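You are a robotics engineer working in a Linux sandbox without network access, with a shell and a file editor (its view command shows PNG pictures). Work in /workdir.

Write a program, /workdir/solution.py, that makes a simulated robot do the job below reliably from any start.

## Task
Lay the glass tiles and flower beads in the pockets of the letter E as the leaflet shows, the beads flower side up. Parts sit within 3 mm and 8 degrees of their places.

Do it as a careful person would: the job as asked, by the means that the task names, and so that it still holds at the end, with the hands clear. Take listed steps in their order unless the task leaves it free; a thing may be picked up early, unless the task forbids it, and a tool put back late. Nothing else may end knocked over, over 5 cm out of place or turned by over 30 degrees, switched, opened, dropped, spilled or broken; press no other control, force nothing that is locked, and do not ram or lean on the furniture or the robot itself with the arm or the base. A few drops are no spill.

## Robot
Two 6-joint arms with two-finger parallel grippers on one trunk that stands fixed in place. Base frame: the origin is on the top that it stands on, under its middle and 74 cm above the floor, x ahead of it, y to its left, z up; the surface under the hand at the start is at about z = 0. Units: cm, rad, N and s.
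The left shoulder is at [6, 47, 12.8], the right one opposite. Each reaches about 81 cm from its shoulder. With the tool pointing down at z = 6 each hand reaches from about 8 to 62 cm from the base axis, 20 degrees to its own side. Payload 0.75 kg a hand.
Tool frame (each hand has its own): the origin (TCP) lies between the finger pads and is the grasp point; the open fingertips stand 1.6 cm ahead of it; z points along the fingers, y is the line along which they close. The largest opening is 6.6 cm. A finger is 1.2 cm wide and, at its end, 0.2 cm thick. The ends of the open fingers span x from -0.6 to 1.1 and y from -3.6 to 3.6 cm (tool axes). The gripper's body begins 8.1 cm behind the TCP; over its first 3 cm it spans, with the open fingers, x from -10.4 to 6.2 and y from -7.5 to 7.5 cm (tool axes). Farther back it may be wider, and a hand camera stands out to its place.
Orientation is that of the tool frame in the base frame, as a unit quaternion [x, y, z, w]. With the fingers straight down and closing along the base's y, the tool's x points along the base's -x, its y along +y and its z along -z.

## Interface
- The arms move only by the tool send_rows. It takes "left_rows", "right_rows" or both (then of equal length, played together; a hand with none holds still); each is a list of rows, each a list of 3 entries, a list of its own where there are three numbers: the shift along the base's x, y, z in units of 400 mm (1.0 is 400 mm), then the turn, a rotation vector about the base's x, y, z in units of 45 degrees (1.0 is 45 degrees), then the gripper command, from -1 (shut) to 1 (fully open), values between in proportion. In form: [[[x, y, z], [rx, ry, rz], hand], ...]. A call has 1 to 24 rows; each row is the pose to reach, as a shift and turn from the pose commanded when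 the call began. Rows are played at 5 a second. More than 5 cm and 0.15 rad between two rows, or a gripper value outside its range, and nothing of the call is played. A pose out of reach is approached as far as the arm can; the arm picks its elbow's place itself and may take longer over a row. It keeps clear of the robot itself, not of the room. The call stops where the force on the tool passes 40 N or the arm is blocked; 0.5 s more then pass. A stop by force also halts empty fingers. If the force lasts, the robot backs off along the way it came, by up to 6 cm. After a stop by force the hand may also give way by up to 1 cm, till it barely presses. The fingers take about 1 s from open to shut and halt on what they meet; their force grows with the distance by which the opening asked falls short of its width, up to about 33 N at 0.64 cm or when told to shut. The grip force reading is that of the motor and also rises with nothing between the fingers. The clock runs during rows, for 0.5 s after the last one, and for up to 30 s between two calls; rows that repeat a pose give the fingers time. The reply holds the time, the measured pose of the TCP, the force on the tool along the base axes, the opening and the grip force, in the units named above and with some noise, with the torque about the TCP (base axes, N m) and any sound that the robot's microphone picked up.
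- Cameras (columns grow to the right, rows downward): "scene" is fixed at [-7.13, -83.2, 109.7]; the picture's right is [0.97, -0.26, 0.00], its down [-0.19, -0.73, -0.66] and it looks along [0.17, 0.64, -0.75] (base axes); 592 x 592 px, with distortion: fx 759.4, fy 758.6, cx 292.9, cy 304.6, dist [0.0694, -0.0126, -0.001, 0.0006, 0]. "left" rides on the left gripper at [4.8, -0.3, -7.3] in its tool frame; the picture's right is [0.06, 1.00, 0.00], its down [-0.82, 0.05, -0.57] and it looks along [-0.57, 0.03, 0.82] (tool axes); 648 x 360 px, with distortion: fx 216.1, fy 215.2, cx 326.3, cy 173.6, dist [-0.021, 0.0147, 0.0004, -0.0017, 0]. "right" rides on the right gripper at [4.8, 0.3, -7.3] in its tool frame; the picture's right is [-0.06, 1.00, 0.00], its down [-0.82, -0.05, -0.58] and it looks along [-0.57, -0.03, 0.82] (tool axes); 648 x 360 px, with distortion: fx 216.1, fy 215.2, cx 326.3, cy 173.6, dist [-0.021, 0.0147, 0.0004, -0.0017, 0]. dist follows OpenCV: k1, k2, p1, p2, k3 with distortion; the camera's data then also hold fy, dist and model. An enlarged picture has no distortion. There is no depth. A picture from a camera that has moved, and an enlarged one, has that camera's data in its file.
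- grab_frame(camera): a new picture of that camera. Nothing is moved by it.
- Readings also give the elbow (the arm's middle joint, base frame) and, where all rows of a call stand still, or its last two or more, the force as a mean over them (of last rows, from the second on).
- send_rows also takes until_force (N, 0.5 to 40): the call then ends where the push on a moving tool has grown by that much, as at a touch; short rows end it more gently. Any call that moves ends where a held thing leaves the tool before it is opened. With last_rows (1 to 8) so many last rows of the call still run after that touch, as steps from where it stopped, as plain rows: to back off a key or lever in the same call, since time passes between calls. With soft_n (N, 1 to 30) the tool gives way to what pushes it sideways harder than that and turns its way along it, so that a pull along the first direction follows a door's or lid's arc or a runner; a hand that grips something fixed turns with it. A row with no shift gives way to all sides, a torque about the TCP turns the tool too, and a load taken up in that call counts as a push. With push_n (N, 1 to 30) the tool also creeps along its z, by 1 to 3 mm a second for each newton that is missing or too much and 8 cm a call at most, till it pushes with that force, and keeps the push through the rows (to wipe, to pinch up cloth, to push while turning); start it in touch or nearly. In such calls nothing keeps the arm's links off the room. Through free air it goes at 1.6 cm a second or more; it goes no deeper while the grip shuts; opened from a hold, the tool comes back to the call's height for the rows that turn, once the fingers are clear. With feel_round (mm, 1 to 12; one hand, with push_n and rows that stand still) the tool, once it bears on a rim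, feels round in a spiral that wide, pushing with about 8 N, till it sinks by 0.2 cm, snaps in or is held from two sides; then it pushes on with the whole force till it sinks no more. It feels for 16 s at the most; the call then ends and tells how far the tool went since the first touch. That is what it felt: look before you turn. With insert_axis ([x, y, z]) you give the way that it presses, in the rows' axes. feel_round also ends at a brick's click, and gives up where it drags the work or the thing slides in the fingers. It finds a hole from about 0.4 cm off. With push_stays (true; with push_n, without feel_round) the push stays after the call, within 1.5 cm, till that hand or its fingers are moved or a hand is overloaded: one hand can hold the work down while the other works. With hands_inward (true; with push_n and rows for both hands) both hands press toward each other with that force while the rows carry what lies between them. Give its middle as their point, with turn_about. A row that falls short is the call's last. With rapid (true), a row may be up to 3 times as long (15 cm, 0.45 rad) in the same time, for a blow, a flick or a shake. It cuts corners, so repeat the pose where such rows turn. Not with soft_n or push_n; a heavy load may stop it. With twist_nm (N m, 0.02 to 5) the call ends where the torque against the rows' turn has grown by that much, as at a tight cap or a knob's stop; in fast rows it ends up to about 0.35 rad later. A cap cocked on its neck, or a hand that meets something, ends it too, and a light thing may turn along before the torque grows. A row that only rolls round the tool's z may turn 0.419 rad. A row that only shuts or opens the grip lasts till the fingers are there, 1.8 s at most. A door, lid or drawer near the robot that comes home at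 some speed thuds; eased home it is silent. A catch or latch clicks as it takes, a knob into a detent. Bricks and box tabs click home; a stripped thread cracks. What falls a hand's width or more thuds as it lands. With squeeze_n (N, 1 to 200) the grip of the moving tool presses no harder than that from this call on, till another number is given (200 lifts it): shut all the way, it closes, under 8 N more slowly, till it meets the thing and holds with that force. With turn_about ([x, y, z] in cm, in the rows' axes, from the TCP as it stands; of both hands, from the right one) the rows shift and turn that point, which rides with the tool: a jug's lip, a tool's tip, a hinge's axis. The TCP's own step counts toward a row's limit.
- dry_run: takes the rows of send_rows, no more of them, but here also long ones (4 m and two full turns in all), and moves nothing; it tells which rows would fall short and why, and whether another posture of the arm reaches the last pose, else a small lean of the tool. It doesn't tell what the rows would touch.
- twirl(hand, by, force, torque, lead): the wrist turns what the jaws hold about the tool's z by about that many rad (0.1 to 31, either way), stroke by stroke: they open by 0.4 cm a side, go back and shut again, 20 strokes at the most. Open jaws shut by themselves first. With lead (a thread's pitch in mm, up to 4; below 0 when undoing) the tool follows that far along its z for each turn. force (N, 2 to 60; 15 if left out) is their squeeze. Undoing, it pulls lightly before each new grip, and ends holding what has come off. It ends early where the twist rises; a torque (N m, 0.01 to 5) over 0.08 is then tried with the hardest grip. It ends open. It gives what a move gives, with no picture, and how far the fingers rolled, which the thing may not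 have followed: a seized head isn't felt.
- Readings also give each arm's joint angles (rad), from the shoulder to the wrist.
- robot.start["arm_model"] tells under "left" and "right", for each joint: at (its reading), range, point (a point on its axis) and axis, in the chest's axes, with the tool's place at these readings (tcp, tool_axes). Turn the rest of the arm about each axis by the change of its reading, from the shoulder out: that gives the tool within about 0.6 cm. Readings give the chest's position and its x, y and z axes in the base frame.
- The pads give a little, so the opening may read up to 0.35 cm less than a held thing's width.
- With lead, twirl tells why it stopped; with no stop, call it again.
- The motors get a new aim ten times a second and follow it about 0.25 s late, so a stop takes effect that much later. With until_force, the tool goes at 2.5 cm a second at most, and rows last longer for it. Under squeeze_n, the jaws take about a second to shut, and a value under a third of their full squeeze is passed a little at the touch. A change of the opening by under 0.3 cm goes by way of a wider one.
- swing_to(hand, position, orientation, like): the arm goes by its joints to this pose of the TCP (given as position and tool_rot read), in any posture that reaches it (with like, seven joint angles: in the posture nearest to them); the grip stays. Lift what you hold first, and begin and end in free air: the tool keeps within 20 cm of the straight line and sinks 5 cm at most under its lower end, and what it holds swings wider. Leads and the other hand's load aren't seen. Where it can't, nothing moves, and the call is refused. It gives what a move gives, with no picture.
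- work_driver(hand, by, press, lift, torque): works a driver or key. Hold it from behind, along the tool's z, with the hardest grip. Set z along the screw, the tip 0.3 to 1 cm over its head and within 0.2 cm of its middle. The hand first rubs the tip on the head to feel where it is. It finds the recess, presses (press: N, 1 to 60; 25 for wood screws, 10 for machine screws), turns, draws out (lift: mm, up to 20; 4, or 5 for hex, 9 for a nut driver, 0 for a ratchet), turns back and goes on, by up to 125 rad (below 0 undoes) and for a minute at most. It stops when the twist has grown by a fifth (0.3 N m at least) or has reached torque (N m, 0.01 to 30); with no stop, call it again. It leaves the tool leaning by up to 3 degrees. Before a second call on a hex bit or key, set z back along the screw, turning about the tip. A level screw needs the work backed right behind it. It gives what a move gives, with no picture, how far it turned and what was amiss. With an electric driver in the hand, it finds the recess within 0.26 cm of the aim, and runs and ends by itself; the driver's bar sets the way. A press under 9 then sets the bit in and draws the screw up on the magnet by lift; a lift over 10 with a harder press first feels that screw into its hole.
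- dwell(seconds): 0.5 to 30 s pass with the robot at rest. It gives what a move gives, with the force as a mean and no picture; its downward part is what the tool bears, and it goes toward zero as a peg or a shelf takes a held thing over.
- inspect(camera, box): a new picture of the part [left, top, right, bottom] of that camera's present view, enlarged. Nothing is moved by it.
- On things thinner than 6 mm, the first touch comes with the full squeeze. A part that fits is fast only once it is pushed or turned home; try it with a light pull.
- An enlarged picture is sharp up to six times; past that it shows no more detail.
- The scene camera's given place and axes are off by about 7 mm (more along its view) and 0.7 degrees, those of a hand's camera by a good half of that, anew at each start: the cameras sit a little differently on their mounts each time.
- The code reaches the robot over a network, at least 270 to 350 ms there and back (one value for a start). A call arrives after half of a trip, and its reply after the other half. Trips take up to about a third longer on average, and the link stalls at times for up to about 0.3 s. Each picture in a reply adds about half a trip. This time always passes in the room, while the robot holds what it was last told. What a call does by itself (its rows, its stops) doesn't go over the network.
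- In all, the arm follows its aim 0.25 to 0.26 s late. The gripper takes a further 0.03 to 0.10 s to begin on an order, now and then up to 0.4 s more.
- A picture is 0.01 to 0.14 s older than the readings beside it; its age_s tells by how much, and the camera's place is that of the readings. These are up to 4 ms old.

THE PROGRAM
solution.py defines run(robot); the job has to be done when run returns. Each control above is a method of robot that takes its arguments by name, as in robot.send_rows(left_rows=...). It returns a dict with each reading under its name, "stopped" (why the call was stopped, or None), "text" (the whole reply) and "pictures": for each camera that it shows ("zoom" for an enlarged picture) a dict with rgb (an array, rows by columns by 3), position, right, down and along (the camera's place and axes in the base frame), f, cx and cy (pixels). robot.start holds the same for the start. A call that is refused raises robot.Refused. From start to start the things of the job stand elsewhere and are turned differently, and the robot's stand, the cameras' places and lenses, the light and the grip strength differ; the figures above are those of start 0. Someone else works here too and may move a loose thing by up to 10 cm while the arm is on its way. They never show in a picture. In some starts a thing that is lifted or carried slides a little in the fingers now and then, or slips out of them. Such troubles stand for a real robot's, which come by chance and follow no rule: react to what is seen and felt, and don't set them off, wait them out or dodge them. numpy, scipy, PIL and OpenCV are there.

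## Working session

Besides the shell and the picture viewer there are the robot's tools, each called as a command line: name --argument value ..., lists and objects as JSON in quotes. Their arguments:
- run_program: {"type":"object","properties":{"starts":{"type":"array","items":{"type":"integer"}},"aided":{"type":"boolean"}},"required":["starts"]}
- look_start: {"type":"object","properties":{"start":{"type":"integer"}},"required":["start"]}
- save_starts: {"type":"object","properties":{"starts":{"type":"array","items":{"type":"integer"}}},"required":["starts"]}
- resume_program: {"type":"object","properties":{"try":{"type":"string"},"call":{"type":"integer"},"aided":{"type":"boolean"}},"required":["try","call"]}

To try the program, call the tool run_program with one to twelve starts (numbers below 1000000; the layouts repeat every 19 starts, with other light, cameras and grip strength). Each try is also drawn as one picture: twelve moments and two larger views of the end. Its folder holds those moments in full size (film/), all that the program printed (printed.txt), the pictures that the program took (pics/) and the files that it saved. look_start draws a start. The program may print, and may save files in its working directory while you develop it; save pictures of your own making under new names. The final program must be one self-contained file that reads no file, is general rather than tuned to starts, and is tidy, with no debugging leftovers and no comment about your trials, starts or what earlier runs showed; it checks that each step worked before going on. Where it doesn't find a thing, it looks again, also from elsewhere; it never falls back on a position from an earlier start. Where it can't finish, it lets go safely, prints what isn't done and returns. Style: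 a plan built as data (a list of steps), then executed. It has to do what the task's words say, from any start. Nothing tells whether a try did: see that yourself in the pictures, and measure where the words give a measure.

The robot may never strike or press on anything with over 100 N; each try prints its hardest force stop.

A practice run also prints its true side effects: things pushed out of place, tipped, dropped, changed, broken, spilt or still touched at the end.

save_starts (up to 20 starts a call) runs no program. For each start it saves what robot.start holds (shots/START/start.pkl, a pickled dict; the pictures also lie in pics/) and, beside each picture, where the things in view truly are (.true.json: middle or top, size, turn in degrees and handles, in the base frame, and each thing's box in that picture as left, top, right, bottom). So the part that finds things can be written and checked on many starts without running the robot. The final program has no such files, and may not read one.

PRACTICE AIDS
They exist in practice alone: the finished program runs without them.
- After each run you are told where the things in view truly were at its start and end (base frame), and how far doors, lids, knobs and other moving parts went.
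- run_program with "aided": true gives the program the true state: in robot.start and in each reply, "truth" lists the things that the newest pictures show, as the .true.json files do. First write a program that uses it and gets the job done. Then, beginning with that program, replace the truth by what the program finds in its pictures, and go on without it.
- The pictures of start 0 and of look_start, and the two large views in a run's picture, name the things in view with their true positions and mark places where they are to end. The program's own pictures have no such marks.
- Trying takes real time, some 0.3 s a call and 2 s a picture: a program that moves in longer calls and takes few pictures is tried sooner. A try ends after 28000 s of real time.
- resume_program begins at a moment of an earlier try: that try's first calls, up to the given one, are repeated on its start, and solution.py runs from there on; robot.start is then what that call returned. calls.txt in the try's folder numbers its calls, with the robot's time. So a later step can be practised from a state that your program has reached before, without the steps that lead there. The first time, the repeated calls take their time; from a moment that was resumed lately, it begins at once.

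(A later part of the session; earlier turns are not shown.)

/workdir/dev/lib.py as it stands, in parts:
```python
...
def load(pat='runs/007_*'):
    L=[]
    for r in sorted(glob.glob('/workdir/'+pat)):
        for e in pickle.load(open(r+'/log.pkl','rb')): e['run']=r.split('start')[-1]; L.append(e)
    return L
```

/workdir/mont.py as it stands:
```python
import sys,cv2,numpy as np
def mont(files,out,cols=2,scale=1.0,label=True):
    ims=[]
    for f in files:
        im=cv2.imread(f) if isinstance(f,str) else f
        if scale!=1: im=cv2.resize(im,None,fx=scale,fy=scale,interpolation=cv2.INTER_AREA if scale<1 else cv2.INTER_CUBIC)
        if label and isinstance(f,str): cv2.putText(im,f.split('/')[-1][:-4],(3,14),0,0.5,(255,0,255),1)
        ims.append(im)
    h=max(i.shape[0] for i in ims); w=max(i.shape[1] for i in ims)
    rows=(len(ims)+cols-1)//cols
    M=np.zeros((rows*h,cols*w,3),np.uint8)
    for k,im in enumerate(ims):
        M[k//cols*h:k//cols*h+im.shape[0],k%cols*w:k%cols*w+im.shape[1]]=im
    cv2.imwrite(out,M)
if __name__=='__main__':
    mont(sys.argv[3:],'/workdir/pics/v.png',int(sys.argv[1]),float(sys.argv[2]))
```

```bash
cd /workdir && cat dev/p4_arm.py dev/p5_table.py; cat dev/lib.py
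```

```text
# ------------------------------------------------------------------ the arms

UPPER_ARM, FOREARM, HAND, ELBOW_BEND = 30.59, 30.0, 19.97, 0.196
JOINT_LOW = np.array([-2.9, -1.7, ELBOW_BEND + 0.3, -2.9, 0.3, -2.9])
JOINT_HIGH = np.array([2.9, 1.19, 3.05, 2.9, 2.15, 2.9])
USUAL_ERRORS = np.array([0.008, 0.008, 0.008, 0.025, 0.025, 0.07, 0.1, 0.1, 0.1, 0.006, 0.006, 0.006])
WIDEST, SHUT = 6.6, 0.0
WIDE_BOX, CLOSE_BOX = [114, 0, 534, 233], [204, 60, 444, 193]


class Trouble(Exception):
    """Something did not go as planned, and the step has to be taken afresh."""


def between(a, b, longest):
    """Evenly spaced poses after a, up to b."""
    move, turn = b[:3, 3] - a[:3, 3], rotvec(b[:3, :3] @ a[:3, :3].T)
    count = int(max(np.linalg.norm(move) / longest, np.linalg.norm(turn) / 0.148)) + 1
    return [pose(Rotation.from_rotvec(turn * s).as_matrix() @ a[:3, :3], a[:3, 3] + move * s)
            for s in np.arange(1, count + 1) / count]


class Arm:
    """One arm. Poses are those of the tip frame, corrected by the arm's calibration."""

    def __init__(self, robot, side):
        self.robot, self.side, self.sign = robot, side, 1 if side == 'right' else -1
        self.reading = robot.start
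        model, chest = robot.start['arm_model'][side], np.array(robot.start['chest position'])
        self.shoulder = chest + model['point'][1]
        tool = pose(Rotation.from_matrix(np.transpose(model['tool_axes'])).as_matrix(), chest + model['tcp'])
        self.tool_in_camera = inv(Picture(robot.start['pictures'][side]).pose) @ tool
        self.tip_in_camera = self.tool_in_camera @ TIP
        self.errors = np.zeros(12)
        self.slack = np.zeros(6)
        self.aimed_axes = tool[:3, :3]
        self.opening = WIDEST

    # kinematics

    def forward(self, q):
        waist, upper, fore = rot_z(self.sign * q[0]), q[1] + ELBOW_BEND, q[1] + q[2]
        R = waist @ rot_y(fore) @ rot_z(self.sign * q[3]) @ rot_y(q[4]) @ rot_z(self.sign * q[5])
        wrist = UPPER_ARM * rot_y(upper)[:, 2] + FOREARM * rot_y(fore)[:, 2]
        return pose(R, self.shoulder + waist @ wrist + HAND * R[:, 2])

    def joints(self, tool):
        x, y, z = wrist = tool[:3, 3] - HAND * tool[:3, 2] - self.shoulder
        waist = np.arctan2(y, x)
        elbow = np.arccos(np.clip((wrist @ wrist - UPPER_ARM ** 2 - FOREARM ** 2) / (2 * UPPER_ARM * FOREARM), -1, 1))
        upper = np.arctan2(np.hypot(x, y), z) - np.arctan2(FOREARM * np.sin(elbow), UPPER_ARM + FOREARM * np.cos(elbow))
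        M = (rot_z(waist) @ rot_y(upper + elbow)).T @ tool[:3, :3]
        return np.array([self.sign * waist, upper - ELBOW_BEND, elbow + ELBOW_BEND, self.sign * np.arctan2(M[1, 2], M[0, 2]),
                         np.arccos(np.clip(M[2, 2], -1, 1)), self.sign * np.arctan2(M[2, 1], -M[2, 0])])

    def tip_from(self, tool, errors=None):
        """Where the fingertips truly are when the tool is read at this pose."""
        errors = self.errors if errors is None else errors
        q = self.joints(tool)
        return self.forward(q + errors[:6]) @ inv(self.forward(q)) @ tool @ TIP @ twist(errors[6:])

    def tool_for(self, tip):
        tool = tip @ inv(TIP)
        for _ in range(3):
            tool = tip @ inv(self.tip_from(tool)) @ tool
        return tool

    def strain(self, tip):
        """How awkward a pose is: it grows as the arm stretches and the wrist rolls. Out of reach it is infinite."""
        q = self.joints(tip @ inv(TIP)) - self.errors[:6]
        if np.any((q < JOINT_LOW) | (q > JOINT_HIGH)):
            return np.inf
        return 4 * max(0, JOINT_LOW[2] + 0.35 - q[2]) + 0.15 * q[5] ** 2 + 0.3 * q[3] ** 2

    def polar(self, tip):
        """A pose as distance and bearing from the shoulder, height, turn from that bearing, and lean."""
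        x, y = (tip[:3, 3] - self.shoulder)[:2]
        axis = rot_z(-yaw_of(tip)) @ tip[:3, 2]
        bearing = np.arctan2(y, x)
        return np.array([np.hypot(x, y), bearing, tip[2, 3], wrap(yaw_of(tip) - bearing), np.arctan2(axis[0], -axis[2])])

    def from_polar(self, out, bearing, z, turn, lean):
        return pointing([*self.shoulder[:2] + out * rot_z(bearing)[:2, 0], z], bearing + turn, lean)

    # readings

    def tool(self):
        return pose(Rotation.from_quat(self.reading[self.side + '_tool_rot']).as_matrix(),
                    self.reading[self.side + '_position'])

    def tip(self):
        return self.tip_from(self.tool())

    def width(self):
        return self.reading[self.side + '_grip_width']

    def holding(self):
        return self.opening == SHUT and self.width() > 0.8

    def look(self, box):
        """An enlarged picture from the hand's camera."""
        pic = Picture(self.robot.inspect(camera=self.side, box=box)['pictures']['zoom'])
        pic.tool, pic.width = pic.pose @ self.tool_in_camera, self.width()
        return self.locate(pic)

    def locate(self, pic):
        """Give a picture of this hand's camera its calibrated pose."""
        pic.tip = self.tip_from(pic.tool)
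        pic.pose = pic.tip @ inv(self.tip_in_camera)
        pic.fingers = [carry(self.tip_in_camera, body) for body in finger_bodies(pic.width)]
        return pic

    def calibrate(self, views):
        """Fit the joints' errors to pairs of a tool reading and the letter's pose in the camera's frame."""
        def misses(x):
            letter = flat(x[12], x[13], LETTER_TOP, x[14])
            offs = [untwist(inv(letter) @ self.tip_from(tool, x[:12]) @ inv(self.tip_in_camera) @ seen) for tool, seen in views]
            return np.r_[(offs / np.array([0.08, 0.08, 0.05, 0.003, 0.003, 0.008])).ravel(), x[:12] / USUAL_ERRORS]
        first = self.tip_from(views[0][0]) @ inv(self.tip_in_camera) @ views[0][1]
        best = least_squares(misses, np.r_[self.errors, first[:2, 3], yaw_of(first)], x_scale=np.r_[USUAL_ERRORS, 1, 1, 0.1])
        log('calibrate', self.side, len(views), best.x[:6] * 1000, best.x[6:], np.abs(best.fun).max())  # DEV
        if np.abs(best.fun).max() > 6:
            return False
        self.errors = best.x[:12]
        return True

    # motion

    def dead_band(self, tool):
        """How far each joint trails its aim because of friction."""
        out = np.linalg.norm((tool[:3, 3] - self.shoulder)[:2])
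        return np.array([2.2, 0.3 * out, 7.0, 2.5, 3.0, 2.0]) / 1000

    def aim(self):
        return pose(self.aimed_axes, self.forward(self.joints(self.tool()) + self.slack)[:3, 3])

    def rows(self, aims):
        base, grip = self.aim(), 2 * self.opening / WIDEST - 1
        return {self.side + '_rows': [[((T[:3, 3] - base[:3, 3]) / 40).tolist(),
                                       (rotvec(T[:3, :3] @ base[:3, :3].T) / (np.pi / 4)).tolist(), grip] for T in aims]}

    def can_follow(self, tips):
        """Whether the robot can pass these poses without meeting itself."""
        picks = np.unique(np.linspace(0, len(tips) - 1, 24).round().astype(int))
        try:
            reply = self.robot.dry_run(**self.rows([self.tool_for(tips[k]) for k in picks]))
        except self.robot.Refused:
            return False
        if 'every row is in reach' not in reply['text']: log('dry', reply['text'][:300])  # DEV
        return 'every row is in reach' in reply['text']

    def send(self, aims, touching=False):
        """Play tool poses, and keep track of where in its dead band each joint stands."""
        before, last, slack = self.joints(self.tool()), self.aim(), self.slack
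        first = self.joints(last)
        self.reading = self.robot.send_rows(**self.rows(aims))
        band = self.dead_band(self.tool()) + 0.03 * touching
        if np.abs(self.joints(aims[-1]) - first).max() < 0.15:
            slack = np.clip(slack + self.joints(aims[-1]) - first - (self.joints(self.tool()) - before), -band, band)
        else:
            for a, b in zip([last] + aims, aims):
                slack = np.clip(slack + self.joints(b) - self.joints(a), -band, band)
        self.slack, self.aimed_axes = slack, aims[-1][:3, :3]
        short = np.abs(untwist(inv(aims[-1]) @ self.tool()) / [3, 3, 3, 0.09, 0.09, 0.09]).max() > 1
        if short or self.reading['stopped']:
            log('SHORT', untwist(inv(aims[-1]) @ self.tool()), self.reading['text'])  # DEV
            self.aimed_axes, self.slack = self.tool()[:3, :3], np.zeros(6)
            raise Trouble(self.reading['stopped'] or 'the hand did not get where it was sent')

    def step(self, tip, turn=False, touching=False):
        """A short straight move; without turn the hand keeps the axes that it was last told."""
        start, goal = self.aim(), self.tool_for(tip)
        now = self.joints(self.tool())
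        axes = goal[:3, :3] @ self.tool()[:3, :3].T @ start[:3, :3] if turn else start[:3, :3]
        band, aim, wanted = self.dead_band(goal), pose(axes, goal[:3, 3]), (goal @ TIP)[:3, 3]
        bias = now + self.slack - self.joints(start)
        miss = (self.forward(now) @ TIP)[:3, 3] - (self.tool() @ TIP)[:3, 3]
        for _ in range(40):
            asked = self.joints(aim) + bias
            aim[:3, 3] += 0.8 * (wanted + miss - (self.forward(np.clip(now, asked - band, asked + band)) @ TIP)[:3, 3])
        aims = between(start, aim, 1.5)[:23]
        self.send(aims + aims[-1:], touching)
        log('   step', (tip[:3, 3] - self.tip()[:3, 3]) * 10, 'turn' * turn, 'touch' * touching)  # DEV

    def settle(self, tip, across, up, tries):
        """Step until the fingertips are this near to their place."""
        for _ in range(tries):
            self.step(tip)
            miss = tip[:3, 3] - self.tip()[:3, 3]
            if np.linalg.norm(miss[:2]) < across and abs(miss[2]) < up:
                break

    def follow(self, tips):
        """Move along a chain of tip poses."""
        aims = [self.tool_for(tip) for tip in tips + tips[-1:]]
        while aims:
            rows = [self.aim()]
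            while aims and len(rows) < 22:
                rows += between(rows[-1], aims.pop(0), 4.9)
            self.send(rows[1:25])

    def grip(self, opening):
        self.opening = opening
        self.send([self.aim()] * 2, touching=True)


# ------------------------------------------------------------------ what stands on the table

GRIP_HEIGHT, CRUISE = 0.45, 5.8
ROBOT_BODY = [((0, 0, -9), (0, 0, 1), 4.6), ((0, 0, 5), (-12, 0, 56), 2.6),
              ((6, 47, 0), (6, 47, 13), 7.0), ((6, -47, 0), (6, -47, 13), 7.0)]


class Part:
    """A loose part. Until it is measured from close by, its turn is unknown and its colour a guess."""

    def __init__(self, colour, at, measured=False):
        self.colour, self.pose, self.measured, self.failures = colour, at, measured, 0

    def distance(self, xy):
        return np.linalg.norm(self.pose[:2, 3] - xy[:2])


@lru_cache
def hand_points(opening):
    """Points on the fingers and the gripper's body in the tip frame, and the room that each wants."""
    fingers = [(x, side * (opening / 2 + y), -back) for back in (0, 0.4, 0.9, 1.5, 2.2, 3, 4.5, 7) for side in (1, -1)
               for x in (-0.5 - 0.37 * back, 0, 0.5 + 0.2 * back) for y in (0.1 * back, 0.15 + 0.455 * back)]
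    body = grid(np.linspace(-10.85, 5.75, 7), np.linspace(-7.5, 7.5, 5), [-9.65])
    points = np.vstack([fingers, body, body[::2] - [0, 0, 4], body[::2] * [0.7, 0.7, 2.3]])
    return points, np.minimum(0.3 - 0.12 * points[:, 2], 1.5)


def grip_pose(place, yaw, lean):
    """Where the fingertips go to hold a part whose underside is at this place."""
    centre = carry(place, [0, 0, PART_HIGH / 2])
    return pointing(centre + [0, 0, GRIP_HEIGHT - PART_HIGH / 2 + 0.4 * abs(np.sin(lean))], yaw, lean)


class Table:
    """What is known of the letter, the leaflet and the parts."""

    def __init__(self):
        self.letter = self.leaflet = None
        self.loose, self.filled = [], []

    def seat(self, pocket):
        """The pose of a part that sits in a pocket."""
        return self.letter @ shift(*pocket_at(pocket) - [0, 0, POCKET_DEPTH])

    def covered(self, pic, letter=True):
        """The pixels in which no loose part is looked for."""
        camera = inv(pic.pose)
        bodies = [carry(camera @ self.leaflet, LEAFLET + 0.7 * np.sign(LEAFLET - [5, 0, 0]))]
        bodies += [carry(camera, circle(12) * 5.0 + [0, 0, z]) for z in (0, 3, 6)]
        if letter:
            bodies += [carry(camera @ self.letter, bar + 0.3 * np.sign(bar - bar.mean(0))) for bar in LETTER_BARS]
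            bodies += [carry(camera @ self.seat(pocket), 1.2 * TILE.corners) for pocket in self.filled]
        return pic.mask(bodies + pic.fingers, 3)

    def obstacles(self, but=None, letter=True):
        """A function that tells how badly a hand lacks room: 0 not at all, 1 when it touches something."""
        boxes = [(self.letter @ shift(*bar.mean(0)), np.ptp(bar, axis=0) / 2) for bar in LETTER_BARS if letter]
        boxes += [(self.seat(pocket), (PART_HALF, PART_HALF, PART_HIGH)) for pocket in self.filled]
        boxes += [(part.pose, (PART_HALF, PART_HALF, PART_HIGH) if part.measured else (1.3, 1.3, 1.4))
                  for part in self.loose if part is not but]
        boxes.append((np.eye(4), (200, 200, 0)))
        frames, halves = np.array([inv(T) for T, _ in boxes]), np.array([half for _, half in boxes])
        slope = np.array([-LEAFLET_HIGH, LEAFLET_RUN]) / np.hypot(LEAFLET_HIGH, LEAFLET_RUN)
        leaflet = inv(self.leaflet)

        def lack(tip, opening):
            points, wanted = hand_points(opening)
            points = carry(tip, points)
            beyond = np.abs(points @ frames[:, :3, :3].transpose(0, 2, 1) + frames[:, None, :3, 3]) - halves[:, None]
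            gaps = [(np.linalg.norm(np.maximum(beyond, 0), axis=-1) + np.minimum(beyond.max(-1), 0)).min(0)]
            x, y, z = carry(leaflet, points).T
            gaps.append(np.max([slope @ [x, z], np.abs(y) - LEAFLET_HALF, x - LEAFLET_DEEP, z - LEAFLET_HIGH], 0) - 0.5)
            for a, b, radius in ROBOT_BODY:
                axis = np.subtract(b, a)
                foot = a + np.clip((points - a) @ axis / (axis @ axis), 0, 1)[:, None] * axis
                gaps.append(np.maximum(np.linalg.norm(points - foot, axis=1) - radius, -0.5 * wanted))
            return max(0, np.max(1 - np.min(gaps, 0) / wanted))
        return lack


# ------------------------------------------------------------------ choosing poses and routes

LEANS = {np.radians(degrees): cost for degrees, cost in
         ((0, 0), (12, 0.6), (-12, 0.7), (22, 1.5), (-22, 1.6), (32, 3.0), (-32, 3.0))}
RELAY_COST, NO_WAY = 6.0, 1000.0
Hold = namedtuple('Hold', 'cost arm tip lean opening')


def pose_cost(arm, tip, opening, lack):
    strain = max(arm.strain(tip), arm.strain(shift(z=max(CRUISE - tip[2, 3], 0)) @ tip))
    if np.isinf(strain):
        return np.inf
    tight = lack(tip, opening)
    return strain + 4 * tight ** 2 if tight < 1.7 else np.inf


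def holds(arms, place, period, lack):
    """Every way to have the fingers round a part at this place, the easiest first."""
    found = []
    for arm, lean, turn in product(arms, LEANS, np.arange(0, 2 * np.pi - 0.01, period)):
        tip = grip_pose(place, yaw_of(place) + turn, lean)
        cost, opening = pose_cost(arm, tip, 3.7, lack), 3.7
        if cost > 1.2 and np.isfinite(arm.strain(tip)):
            cost, opening = min((cost, opening), (pose_cost(arm, tip, 2.9, lack) + 0.6, 2.9))
        if np.isfinite(cost):
            found.append(Hold(cost + LEANS[lean] / 2, arm, tip, lean, opening))
    return sorted(found, key=lambda hold: hold.cost)


def pairs(picks, drops):
    """The picks and drops that suit each other, with their cost, the easiest first."""
    return sorted(((pick.cost + drop.cost, pick, drop) for pick, drop in product(picks, drops)
                   if pick.arm is drop.arm and pick.lean == drop.lean), key=lambda pair: pair[0])


def routes(arm, goal, lack):
    """Chains of poses to a goal: up, round the shoulder and down. The roomiest comes first."""
    start, end = arm.polar(arm.tip()), arm.polar(goal)
    near = np.linalg.norm((arm.tip() - goal)[:2, 3]) < 12
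    found = []
    for lift, (inner, outer) in product((0, 7, 15), ((0, 99), (22, 99), (22, 40), (26, 26))):
        raised = [np.r_[p[:2], max(p[2], CRUISE + lift), p[3:]] for p in (start, end)]
        drawn = [np.r_[np.clip(p[0], inner, outer), p[1:]] for p in raised]
        corners, chain, aloft = [start, raised[0], drawn[0], drawn[1], raised[1], end], [], []
        for leg, (a, b) in enumerate(zip(corners, corners[1:])):
            d = b - a
            size = max(np.linalg.norm([d[0], d[1] * max(a[0], b[0]), d[2]]) / 4.4, np.hypot(d[1] + d[3], d[4]) / 0.14)
            if size > 0.05:
                poses = [arm.from_polar(*a + d * s) for s in np.linspace(0, 1, int(size) + 2)[1:]]
                chain += poses + poses[-1:]
                aloft += poses if 0 < leg < 4 else []
        if all(np.isfinite(arm.strain(tip)) for tip in aloft):
            tight = max([lack(shift(z=-0.7) @ tip, max(arm.opening, 2.2)) for tip in aloft[:-1]], default=0)
            found.append((5 * tight + 0.02 * len(chain), chain[:-1] or [goal]))
            if tight == 0 and (near or len(found) > 3):
                break
    return [chain for cost, chain in sorted(found, key=lambda route: route[0]) if cost < 10]


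def viewpoints(arm, target, height, turn, lack):
    """Poses from which the hand's camera sees a point, the easiest first."""
    x, y = (target - arm.shoulder)[:2]
    found = []
    for lean, more, lift in product(np.radians([0, 15, -15, 30, -30]), (0, 0.5, -0.5, 1.2, -1.2, 2, -2), (0, 5)):
        hand = pointing([0, 0, height + lift], np.arctan2(y, x) + turn + more, lean)
        camera, sight = (hand @ inv(arm.tip_in_camera))[:3, 3], hand[:3, :3] @ [-0.2, 0, 1]
        tip = shift(*(target - camera - sight * (target[2] - camera[2]) / sight[2])) @ hand
        cost = pose_cost(arm, tip, WIDEST, lack) + 2 * abs(lean) + abs(more) + 0.15 * lift
        found.append((cost + 0.3 * max(0, 20 - arm.polar(tip)[0]), tip))
    return [view for view in sorted(found, key=lambda view: view[0]) if np.isfinite(view[0])]
import pickle,sys,time,glob,os
PARTS=os.environ.get('PARTS','p0_head p1_geom p2_vision p3_models').split()
for p in PARTS: exec(compile(open(f'/workdir/dev/{p}.py').read(),f'/workdir/dev/{p}.py','exec'))
sys.path.insert(0,'/workdir')
from mont import mont
np.set_printoptions(precision=2,suppress=True,linewidth=200)
def draw(pic,T,edges,im=None,col=(255,0,255),r=10):
    im=pic.rgb[...,::-1].copy() if im is None else im
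    P=carry(T,edges[:,:3])
    for u in pic.pixels(P[P[:,2]>1]):
        if abs(u).max()<2000: cv2.circle(im,(int(u[0]*16),int(u[1]*16)),r,col,-1,cv2.LINE_AA,4)
    return im
def topic(e):
    T=e['pose']
    pic=Picture(dict(rgb=e['rgb'],f=e['f'],cx=e['centre'][0],cy=e['centre'][1],right=T[:3,0],down=T[:3,1],along=T[:3,2],position=T[:3,3]))
    if 'tic' in e:
        pic.fingers=[carry(e['tic'],b) for b in finger_bodies(e['width'])]; pic.tip=e['tip']; pic.tool=e['tool']
    return pic
def load(pat='runs/007_*'):
    L=[]
    for r in sorted(glob.glob('/workdir/'+pat)):
        for e in pickle.load(open(r+'/log.pkl','rb')): e['run']=r.split('start')[-1]; L.append(e)
    return L
```

```bash
cd /workdir && ls . runs runs/007_start1 | head -80; sed -n '/^# ---.*probe/,$p' solution.py | head -5; wc -l solution.py; tail -190 solution.py
```

```text
.:
a1.py
a2.py
a3.py
a4.py
a5.py
dev
m1.py
mont.py
pics
runs
shots
solution.py
start0

runs:
002_start4
003_start4
004_start4
005_start23
005_start4
006_start0
007_start1
007_start12
007_start15
007_start17
007_start30
007_start4
007_start5
007_start9

runs/007_start1:
calls.txt
film
film.png
log.pkl
pics
printed.txt
solution.py
491 solution.py
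        R = waist @ rot_y(fore) @ rot_z(self.sign * q[3]) @ rot_y(q[4]) @ rot_z(self.sign * q[5])
        wrist = UPPER_ARM * rot_y(upper)[:, 2] + FOREARM * rot_y(fore)[:, 2]
        return pose(R, self.shoulder + waist @ wrist + HAND * R[:, 2])

    def joints(self, tool):
        x, y, z = wrist = tool[:3, 3] - HAND * tool[:3, 2] - self.shoulder
        waist = np.arctan2(y, x)
        elbow = np.arccos(np.clip((wrist @ wrist - UPPER_ARM ** 2 - FOREARM ** 2) / (2 * UPPER_ARM * FOREARM), -1, 1))
        upper = np.arctan2(np.hypot(x, y), z) - np.arctan2(FOREARM * np.sin(elbow), UPPER_ARM + FOREARM * np.cos(elbow))
        M = (rot_z(waist) @ rot_y(upper + elbow)).T @ tool[:3, :3]
        return np.array([self.sign * waist, upper - ELBOW_BEND, elbow + ELBOW_BEND, self.sign * np.arctan2(M[1, 2], M[0, 2]),
                         np.arccos(M[2, 2]), self.sign * np.arctan2(M[2, 1], -M[2, 0])])

    def tip_from(self, tool, errors=None):
        """Where the fingertips truly are when the tool is read at this pose."""
        errors = self.errors if errors is None else errors
        q = self.joints(tool)
        return self.forward(q + errors[:6]) @ inv(self.forward(q)) @ tool @ TIP @ twist(errors[6:])

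    def tool_for(self, tip):
        tool = tip @ inv(TIP)
        for _ in range(3):
            tool = tip @ inv(self.tip_from(tool)) @ tool
        return tool

    def reaches(self, tip):
        q = self.joints(tip @ inv(TIP @ twist(self.errors[6:]))) - self.errors[:6]
        return bool(np.all((q > JOINT_LOW) & (q < JOINT_HIGH)))

    # readings

    def tool(self):
        return pose(Rotation.from_quat(self.reading[self.side + '_tool_rot']).as_matrix(),
                    self.reading[self.side + '_position'])

    def tip(self):
        return self.tip_from(self.tool())

    def width(self):
        return self.reading[self.side + '_grip_width']

    def look(self, box):
        """An enlarged picture from the hand's camera, with its calibrated pose."""
        pic = Picture(self.robot.inspect(camera=self.side, box=list(box))['pictures']['zoom'])
        pic.tool = pic.pose @ self.tool_in_camera
        pic.tip = self.tip_from(pic.tool)
        pic.pose = pic.tip @ inv(self.tip_in_camera)
        pic.fingers = [carry(self.tip_in_camera, body) for body in finger_bodies(self.width())]
        return pic

    # motion

    def dead_band(self, tool):
        """How far each joint trails its aim because of friction."""
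        out = np.linalg.norm((tool[:3, 3] - self.shoulder)[:2])
        return np.array([2.0, 0.3 * out, 7.0, 2.5, 3.0, 2.0]) / 1000

    def aim(self):
        return pose(self.aimed_axes, self.forward(self.joints(self.tool()) + self.slack)[:3, 3])

    def rows(self, aims, opening):
        base, grip = self.aim(), 2 * opening / WIDEST - 1
        return [[((T[:3, 3] - base[:3, 3]) / 40).tolist(), (rotvec(T[:3, :3] @ base[:3, :3].T) / (np.pi / 4)).tolist(), grip]
                for T in aims]

    def send(self, aims, **options):
        """Play tool poses, and keep track of where in its dead band each joint stands."""
        before, last, slack = self.joints(self.tool()), self.aim(), self.slack
        first = self.joints(last)
        self.reading = self.robot.send_rows(**{self.side + '_rows': self.rows(aims, self.opening)}, **options)
        band = self.dead_band(self.tool())
        if np.abs(self.joints(aims[-1]) - first).max() < 0.15:
            slack = np.clip(slack + self.joints(aims[-1]) - first - (self.joints(self.tool()) - before), -band, band)
        else:
            for a, b in zip([last] + aims, aims):
                slack = np.clip(slack + self.joints(b) - self.joints(a), -band, band)
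        self.slack, self.aimed_axes = slack, aims[-1][:3, :3]
        if np.linalg.norm(rotvec(self.aimed_axes @ self.tool()[:3, :3].T)) > 0.07:
            self.aimed_axes, self.slack = self.tool()[:3, :3], np.zeros(6)
        return self.reading['stopped']

    def step(self, tip, turn=True, **options):
        """A short straight move; without turn the hand keeps the axes that it was last told."""
        start, goal = self.aim(), self.tool_for(tip)
        now = self.joints(self.tool())
        axes = goal[:3, :3] @ self.tool()[:3, :3].T @ start[:3, :3] if turn else start[:3, :3]
        band, aim, wanted = self.dead_band(goal), pose(axes, goal[:3, 3]), (goal @ TIP)[:3, 3]
        bias = now + self.slack - self.joints(start)
        miss = (self.forward(now) @ TIP)[:3, 3] - (self.tool() @ TIP)[:3, 3]
        for _ in range(40):
            asked = self.joints(aim) + bias
            aim[:3, 3] += 0.8 * (wanted + miss - (self.forward(np.clip(now, asked - band, asked + band)) @ TIP)[:3, 3])
        aims = between(start, aim, 2.5)
        return self.send(aims + aims[-1:], **options)

    def follow(self, tips):
        """Move along a chain of tip poses."""
        aims = [self.tool_for(tip) for tip in tips + tips[-1:]]
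        while aims:
            rows = [self.aim()]
            while aims and len(rows) < 21:
                rows += between(rows[-1], aims.pop(0), 4.9)
            stopped = self.send(rows[1:25])
            if stopped:
                return stopped
        return None

    def grip(self, opening, **options):
        self.opening = opening
        return self.send([self.aim()] * 2, **options)


def between(a, b, longest):
    """Evenly spaced poses after a, up to b."""
    move, turn = b[:3, 3] - a[:3, 3], rotvec(b[:3, :3] @ a[:3, :3].T)
    count = int(max(np.linalg.norm(move) / longest, np.linalg.norm(turn) / 0.148)) + 1
    return [pose(Rotation.from_rotvec(turn * s).as_matrix() @ a[:3, :3], a[:3, 3] + move * s)
            for s in np.arange(1, count + 1) / count]

import pickle
LOG=[]
def polar(arm,T):
    d=T[:3,3]-arm.shoulder; psi=np.arctan2(d[1],d[0]); yaw=yaw_of(T)
    z=rot_z(-yaw)@T[:3,2]
    return np.array([np.hypot(d[0],d[1]),psi,T[2,3],wrap(yaw-psi),np.arctan2(z[0],-z[2])])
def unpolar(arm,v): return pointing([arm.shoulder[0]+v[0]*np.cos(v[1]),arm.shoulder[1]+v[0]*np.sin(v[1]),v[2]],v[1]+v[3],v[4])
def go(arm,T,h=7):
    a,b=polar(arm,arm.tip()),polar(arm,T); pts=[a]
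    if a[2]<h-1: pts.append(a*[1,1,0,1,1]+[0,0,h,0,0])
    if b[2]<h-1: pts.append(b*[1,1,0,1,1]+[0,0,h,0,0])
    pts.append(b); tips=[]
    for u,v in zip(pts,pts[1:]):
        d=v-u; n=int(max(np.linalg.norm([d[0],d[1]*max(u[0],v[0]),d[2]])/4.4,np.hypot(d[1]+d[3],d[4])/0.14))+1
        tips+=[unpolar(arm,u+d*k/n) for k in range(1,n+1)]
    s=arm.follow(tips)
    if s: print('stopped',s)
    return (arm.tip()-T)[:3,3]
def shot(arm,box,tag,**kw):
    pic=arm.look(box)
    LOG.append(dict(tag=tag,side=arm.side,rgb=pic.rgb,f=pic.f,centre=pic.centre,pose=pic.pose,tool=pic.tool,tip=pic.tip,tic=arm.tip_in_camera,width=arm.width(),errors=arm.errors.copy(),**kw))
    return pic
def run(robot):
    np.set_printoptions(precision=2,suppress=True,linewidth=200)
    arms=[Arm(robot,s) for s in ('left','right')]
    th=robot.start['truth']; e=[t for t in th if 'letter' in t['name']][0]
    E=flat(*e['centre'][:2],2.5,np.radians(e['yaw']))
    park=lambda a: go(a,unpolar(a,[25,0,20,0,0]))
    park(arms[1])
    for arm in arms:
        d=E[:2,3]-arm.shoulder[:2]; psi=np.arctan2(d[1],d[0]); rho=min(np.linalg.norm(d),54)
        obs=[];tics=[]
        for r,z,y in ((rho,11,0),(rho-4,9,-0.8*arm.sign),(rho,7,0.8*arm.sign)):
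            print('go',go(arm,unpolar(arm,[r,psi,z,y,0])))
            pic=shot(arm,WIDE_BOX,'cal')
            f=fit_fingers(pic,arm.tool_in_camera@TIP,arm.width())
            if f.share>0.75: tics.append(untwist(inv(arm.tool_in_camera@TIP)@f.pose))
            fe=fit_letter(pic,inv(pic.pose)@E,2.5,pic.mask([carry(f.pose,b) for b in finger_bodies(arm.width())],3))
            print(arm.side,f.share,f.pose[:3,3],fe.found,fe.share,untwist(inv(E)@pic.pose@fe.pose)*[1,1,1,57,57,57])
            if fe.share>0.7: obs.append((pic.tool,fe.pose))
        arm.tip_in_camera=arm.tool_in_camera@TIP@twist(np.median(tics,0))
        sig=np.array([.008,.008,.008,.025,.025,.07,.1,.1,.1,.006,.006,.006])
        def res(x): return np.concatenate([untwist(inv(E)@arm.tip_from(t,x)@inv(arm.tip_in_camera)@e)/[.08,.08,.05,.003,.003,.008] for t,e in obs]+[x/sig])
        o=least_squares(res,np.zeros(12),x_scale=sig); arm.errors=o.x
        print('cal',o.x[:6]*1000,o.x[6:9],o.x[9:]*1000,'res',o.fun[:-12])
        parts=[t for t in th if t['size'][0]<3 and t['centre'][1]*arm.sign<-3 and 20<np.linalg.norm(np.array(t['centre'][:2])-arm.shoulder[:2])<52 and 10<t['centre'][0]<E[0,3]+8 and abs(t['centre'][1]-E[1,3])>11]
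        parts.sort(key=lambda t:'bead' not in t['name'])
        for t in parts[:1]+parts[-2:]:
            c=np.array(t['centre']); d=c[:2]-arm.shoulder[:2]; psi=np.arctan2(d[1],d[0])
            yaw=psi+wrap(np.radians(t['yaw'])-psi,np.pi/2)
            arm.opening=WIDEST
            print('look',go(arm,pointing([*(c[:2]+2*d/np.linalg.norm(d)),9],psi))); shot(arm,WIDE_BOX,'first',truth=t)
            arm.opening=3.8
            print('pre',go(arm,pointing(c+[0,0,2.4],yaw),3)); shot(arm,CLOSE_BOX,'pre',truth=t)
            for h in (1.0,0.1,-0.1,-0.1):
                G=pointing(c+[0,0,h],yaw); arm.step(G,turn=False); print('  step',h,(arm.tip()-G)[:3,3],arm.slack*1000)
            shot(arm,CLOSE_BOX,'down',truth=t)
            arm.grip(SHUT); print('grip',arm.width(),arm.reading[arm.side+'_grasp_force'],(arm.tip()-G)[:3,3])
            arm.step(shift(z=4)@G,turn=False); shot(arm,CLOSE_BOX,'held',truth=t); print('held',arm.width())
            if arm.width()>1.5:
                k=min(POCKETS,key=lambda p:abs(np.linalg.norm(carry(E,pocket_at(p))[:2]-arm.shoulder[:2])-50)+5*(p[0]==0)+5*(p[0]==6))
                P=carry(E,pocket_at(k)); y=psi+wrap(yaw_of(E)-psi,np.pi/2)
                print('over',go(arm,pointing(P+[0,0,2.0],y))); shot(arm,WIDE_BOX,'over',truth=t)
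                for h in (1.1,0.8,0.8,0.8):
                    H=pointing(P+[0,0,h],y); arm.step(H,turn=False); print('  step',h,(arm.tip()-H)[:3,3],arm.slack*1000)
                shot(arm,CLOSE_BOX,'low',truth=t)
                go(arm,shift(z=1.7)@G); arm.step(shift(z=0.3)@G,turn=False); arm.step(G,turn=False)
            arm.grip(3.8); arm.step(shift(z=4)@G,turn=False)
        park(arm)
    pickle.dump(LOG,open('log.pkl','wb'))
    robot.inspect(camera='scene',box=[0,0,592,592])
```

```bash
cd /workdir && cat dev/t8.py; cat mont.py; ls shots/0 shots/0/pics; python3 -c "
import pickle
s=pickle.load(open('shots/0/start.pkl','rb'))
print(s.keys()); print({k:(v.keys() if isinstance(v,dict) else v) for k,v in s['pictures'].items()})
"; cat shots/0/pics/*scene.true.json | head -c 1500
```

```text
os_=__import__('os'); os_.environ['PARTS']='p0_head p1_geom p2_vision p3_models p3b_parts'
exec(open('/workdir/dev/lib.py').read())
import json
def truthE(s):
    t=[t for t in json.load(open(f'/workdir/shots/{s%19}/pics/000_scene.true.json'))['things'] if 'letter' in t['name']][0]
    return flat(*t['centre'][:2],2.5,np.radians(t['yaw']))
def undist(d):
    K=np.array([[d['f'],0,d['cx']],[0,d.get('fy',d['f']),d['cy']],[0,0,1]]); K2=K.copy(); K2[1,1]=d['f']
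    d=dict(d); d['rgb']=cv2.undistort(d['rgb'],K,np.array(d['dist']),None,K2); return Picture(d)
def scene_zoom(s):
    f=sorted(glob.glob(f'/workdir/runs/007_start{s}/pics/*zoom.png'))[-1]; d=json.load(open(f[:-3]+'json')); d['rgb']=cv2.imread(f)[...,::-1]; return Picture(d)
if __name__=='__main__':
  for s in range(19):
    st=pickle.load(open(f'shots/{s}/start.pkl','rb')); E=truthE(s); out=[]
    for c in ('scene','left','right'):
        pic=undist(st['pictures'][c]); hid=np.zeros(pic.rgb.shape[:2],np.uint8)
        if c!='scene':
            tool=pose(Rotation.from_quat(st[c+'_tool_rot']).as_matrix(),st[c+'_position']); hid=pic.mask([carry(inv(pic.pose)@tool@TIP,b) for b in finger_bodies(6.6)],3)
        t0=time.time(); gs=letter_guesses(pic,hid); t1=time.time()
        fs=[fit_letter(pic,inv(pic.pose)@g,1.0,hid) for g in gs]; k=int(np.argmax([f.found*f.share for f in fs])); f=fs[k]
        d=untwist(inv(E)@pic.pose@f.pose)
        out.append('%s k%d %3d %.2f (%.2f) d%4.1f t%3.0f y%4.0f'%(c[0],k,f.found,f.share,sorted(g.share for g in fs)[-2],np.linalg.norm(d[:2]),57*np.linalg.norm(d[3:5]),57*d[5]))
    print(s,' | '.join(out))
  print(t1-t0,time.time()-t1)
import sys,cv2,numpy as np
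def mont(files,out,cols=2,scale=1.0,label=True):
    ims=[]
    for f in files:
        im=cv2.imread(f) if isinstance(f,str) else f
        if scale!=1: im=cv2.resize(im,None,fx=scale,fy=scale,interpolation=cv2.INTER_AREA if scale<1 else cv2.INTER_CUBIC)
        if label and isinstance(f,str): cv2.putText(im,f.split('/')[-1][:-4],(3,14),0,0.5,(255,0,255),1)
        ims.append(im)
    h=max(i.shape[0] for i in ims); w=max(i.shape[1] for i in ims)
    rows=(len(ims)+cols-1)//cols
    M=np.zeros((rows*h,cols*w,3),np.uint8)
    for k,im in enumerate(ims):
        M[k//cols*h:k//cols*h+im.shape[0],k%cols*w:k%cols*w+im.shape[1]]=im
    cv2.imwrite(out,M)
if __name__=='__main__':
    mont(sys.argv[3:],'/workdir/pics/v.png',int(sys.argv[1]),float(sys.argv[2]))
shots/0:
pics
start.pkl

shots/0/pics:
000_left.json
000_left.png
000_left.true.json
000_right.json
000_right.png
000_right.true.json
000_scene.json
000_scene.png
000_scene.true.json
dict_keys(['stopped', 'text', 'clock', 'left_position', 'left_tool_rot', 'left_ft_force', 'left_ft_torque', 'left_grip_width', 'left_grasp_force', 'left_joint angles', 'left_elbow', 'right_position', 'right_tool_rot', 'right_ft_force', 'right_ft_torque', 'right_grip_width', 'right_grasp_force', 'right_joint angles', 'right_elbow', 'chest position', 'chest axes', 'pictures', 'arm_model'])
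{'scene': dict_keys(['position', 'right', 'down', 'along', 'f', 'cx', 'cy', 'fy', 'dist', 'model', 'age_s', 'rgb']), 'right': dict_keys(['position', 'right', 'down', 'along', 'f', 'cx', 'cy', 'fy', 'dist', 'model', 'age_s', 'rgb']), 'left': dict_keys(['position', 'right', 'down', 'along', 'f', 'cx', 'cy', 'fy', 'dist', 'model', 'age_s', 'rgb'])}
{"time_s": 0.0, "things": [{"name": "pocketed ee letter", "centre": [34.9, 6.2, 1.3], "size": [13.2, 22.2, 2.5], "yaw": 92.0, "tilt": 0, "foot_top_z": [0.0, 2.5], "box": [320, 272, 455, 338]}, {"name": "glass tile", "centre": [49.9, 27.9, 0.6], "size": [2.2, 2.2, 1.2], "yaw": -94.0, "tilt": 0, "foot_top_z": [0.0, 1.2]}, {"name": "glass tile", "centre": [7.4, 11.8, 0.6], "size": [2.2, 2.2, 1.2], "yaw": 34.0, "tilt": 0, "foot_top_z": [0.0, 1.2], "box": [232, 303, 249, 318]}, {"name": "glass tile", "centre": [5.3, 30.1, 0.6], "size": [2.2, 2.2, 1.2], "yaw": -34.0, "tilt": 0, "foot_top_z": [0.0, 1.2], "box": [205, 241, 219, 254]}, {"name": "flower bead", "centre": [40.0, 40.0, 0.6], "size": [2.2, 2.2, 1.2], "yaw": 62.0, "tilt": 0, "foot_top_z": [0.0, 1.2]}, {"name": "glass tile", "centre": [11.7, 19.4, 0.6], "size": [2.2, 2.2, 1.2], "yaw": -35.0, "tilt": 0, "foot_top_z": [0.0, 1.2], "box": [246, 272, 261, 286]}, {"name": "glass tile", "centre": [18.7, 10.9, 0.6], "size": [2.2, 2.2, 1.2], "yaw": 106.0, "tilt": 0, "foot_top_z": [0.0, 1.2], "box": [290, 296, 306, 310]}, {"name": "flower bead", "centre": [41.6, 24.4, 0.6], "size": [2.2, 2.2, 1.2], "yaw": 133.0, "tilt": 0, "foot_top_z": [0.0, 1.2], "box": [382, 230, 392, 240]}, {"name": "glass tile", "centre": [43.0, -7.3, 0.6], "size": [2.2, 2.2, 1.2], "yaw": -26.0, "tilt": 0, "foot_top_z": [0.0, 1.2], "box": [446, 342, 460, 356]}, {"name": "glass tile", "centre": [6.0, -14.5, 0.6], "size":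 [2.2, 2.2, 1.2], "yaw": -180.0, "tilt": 0, 
```

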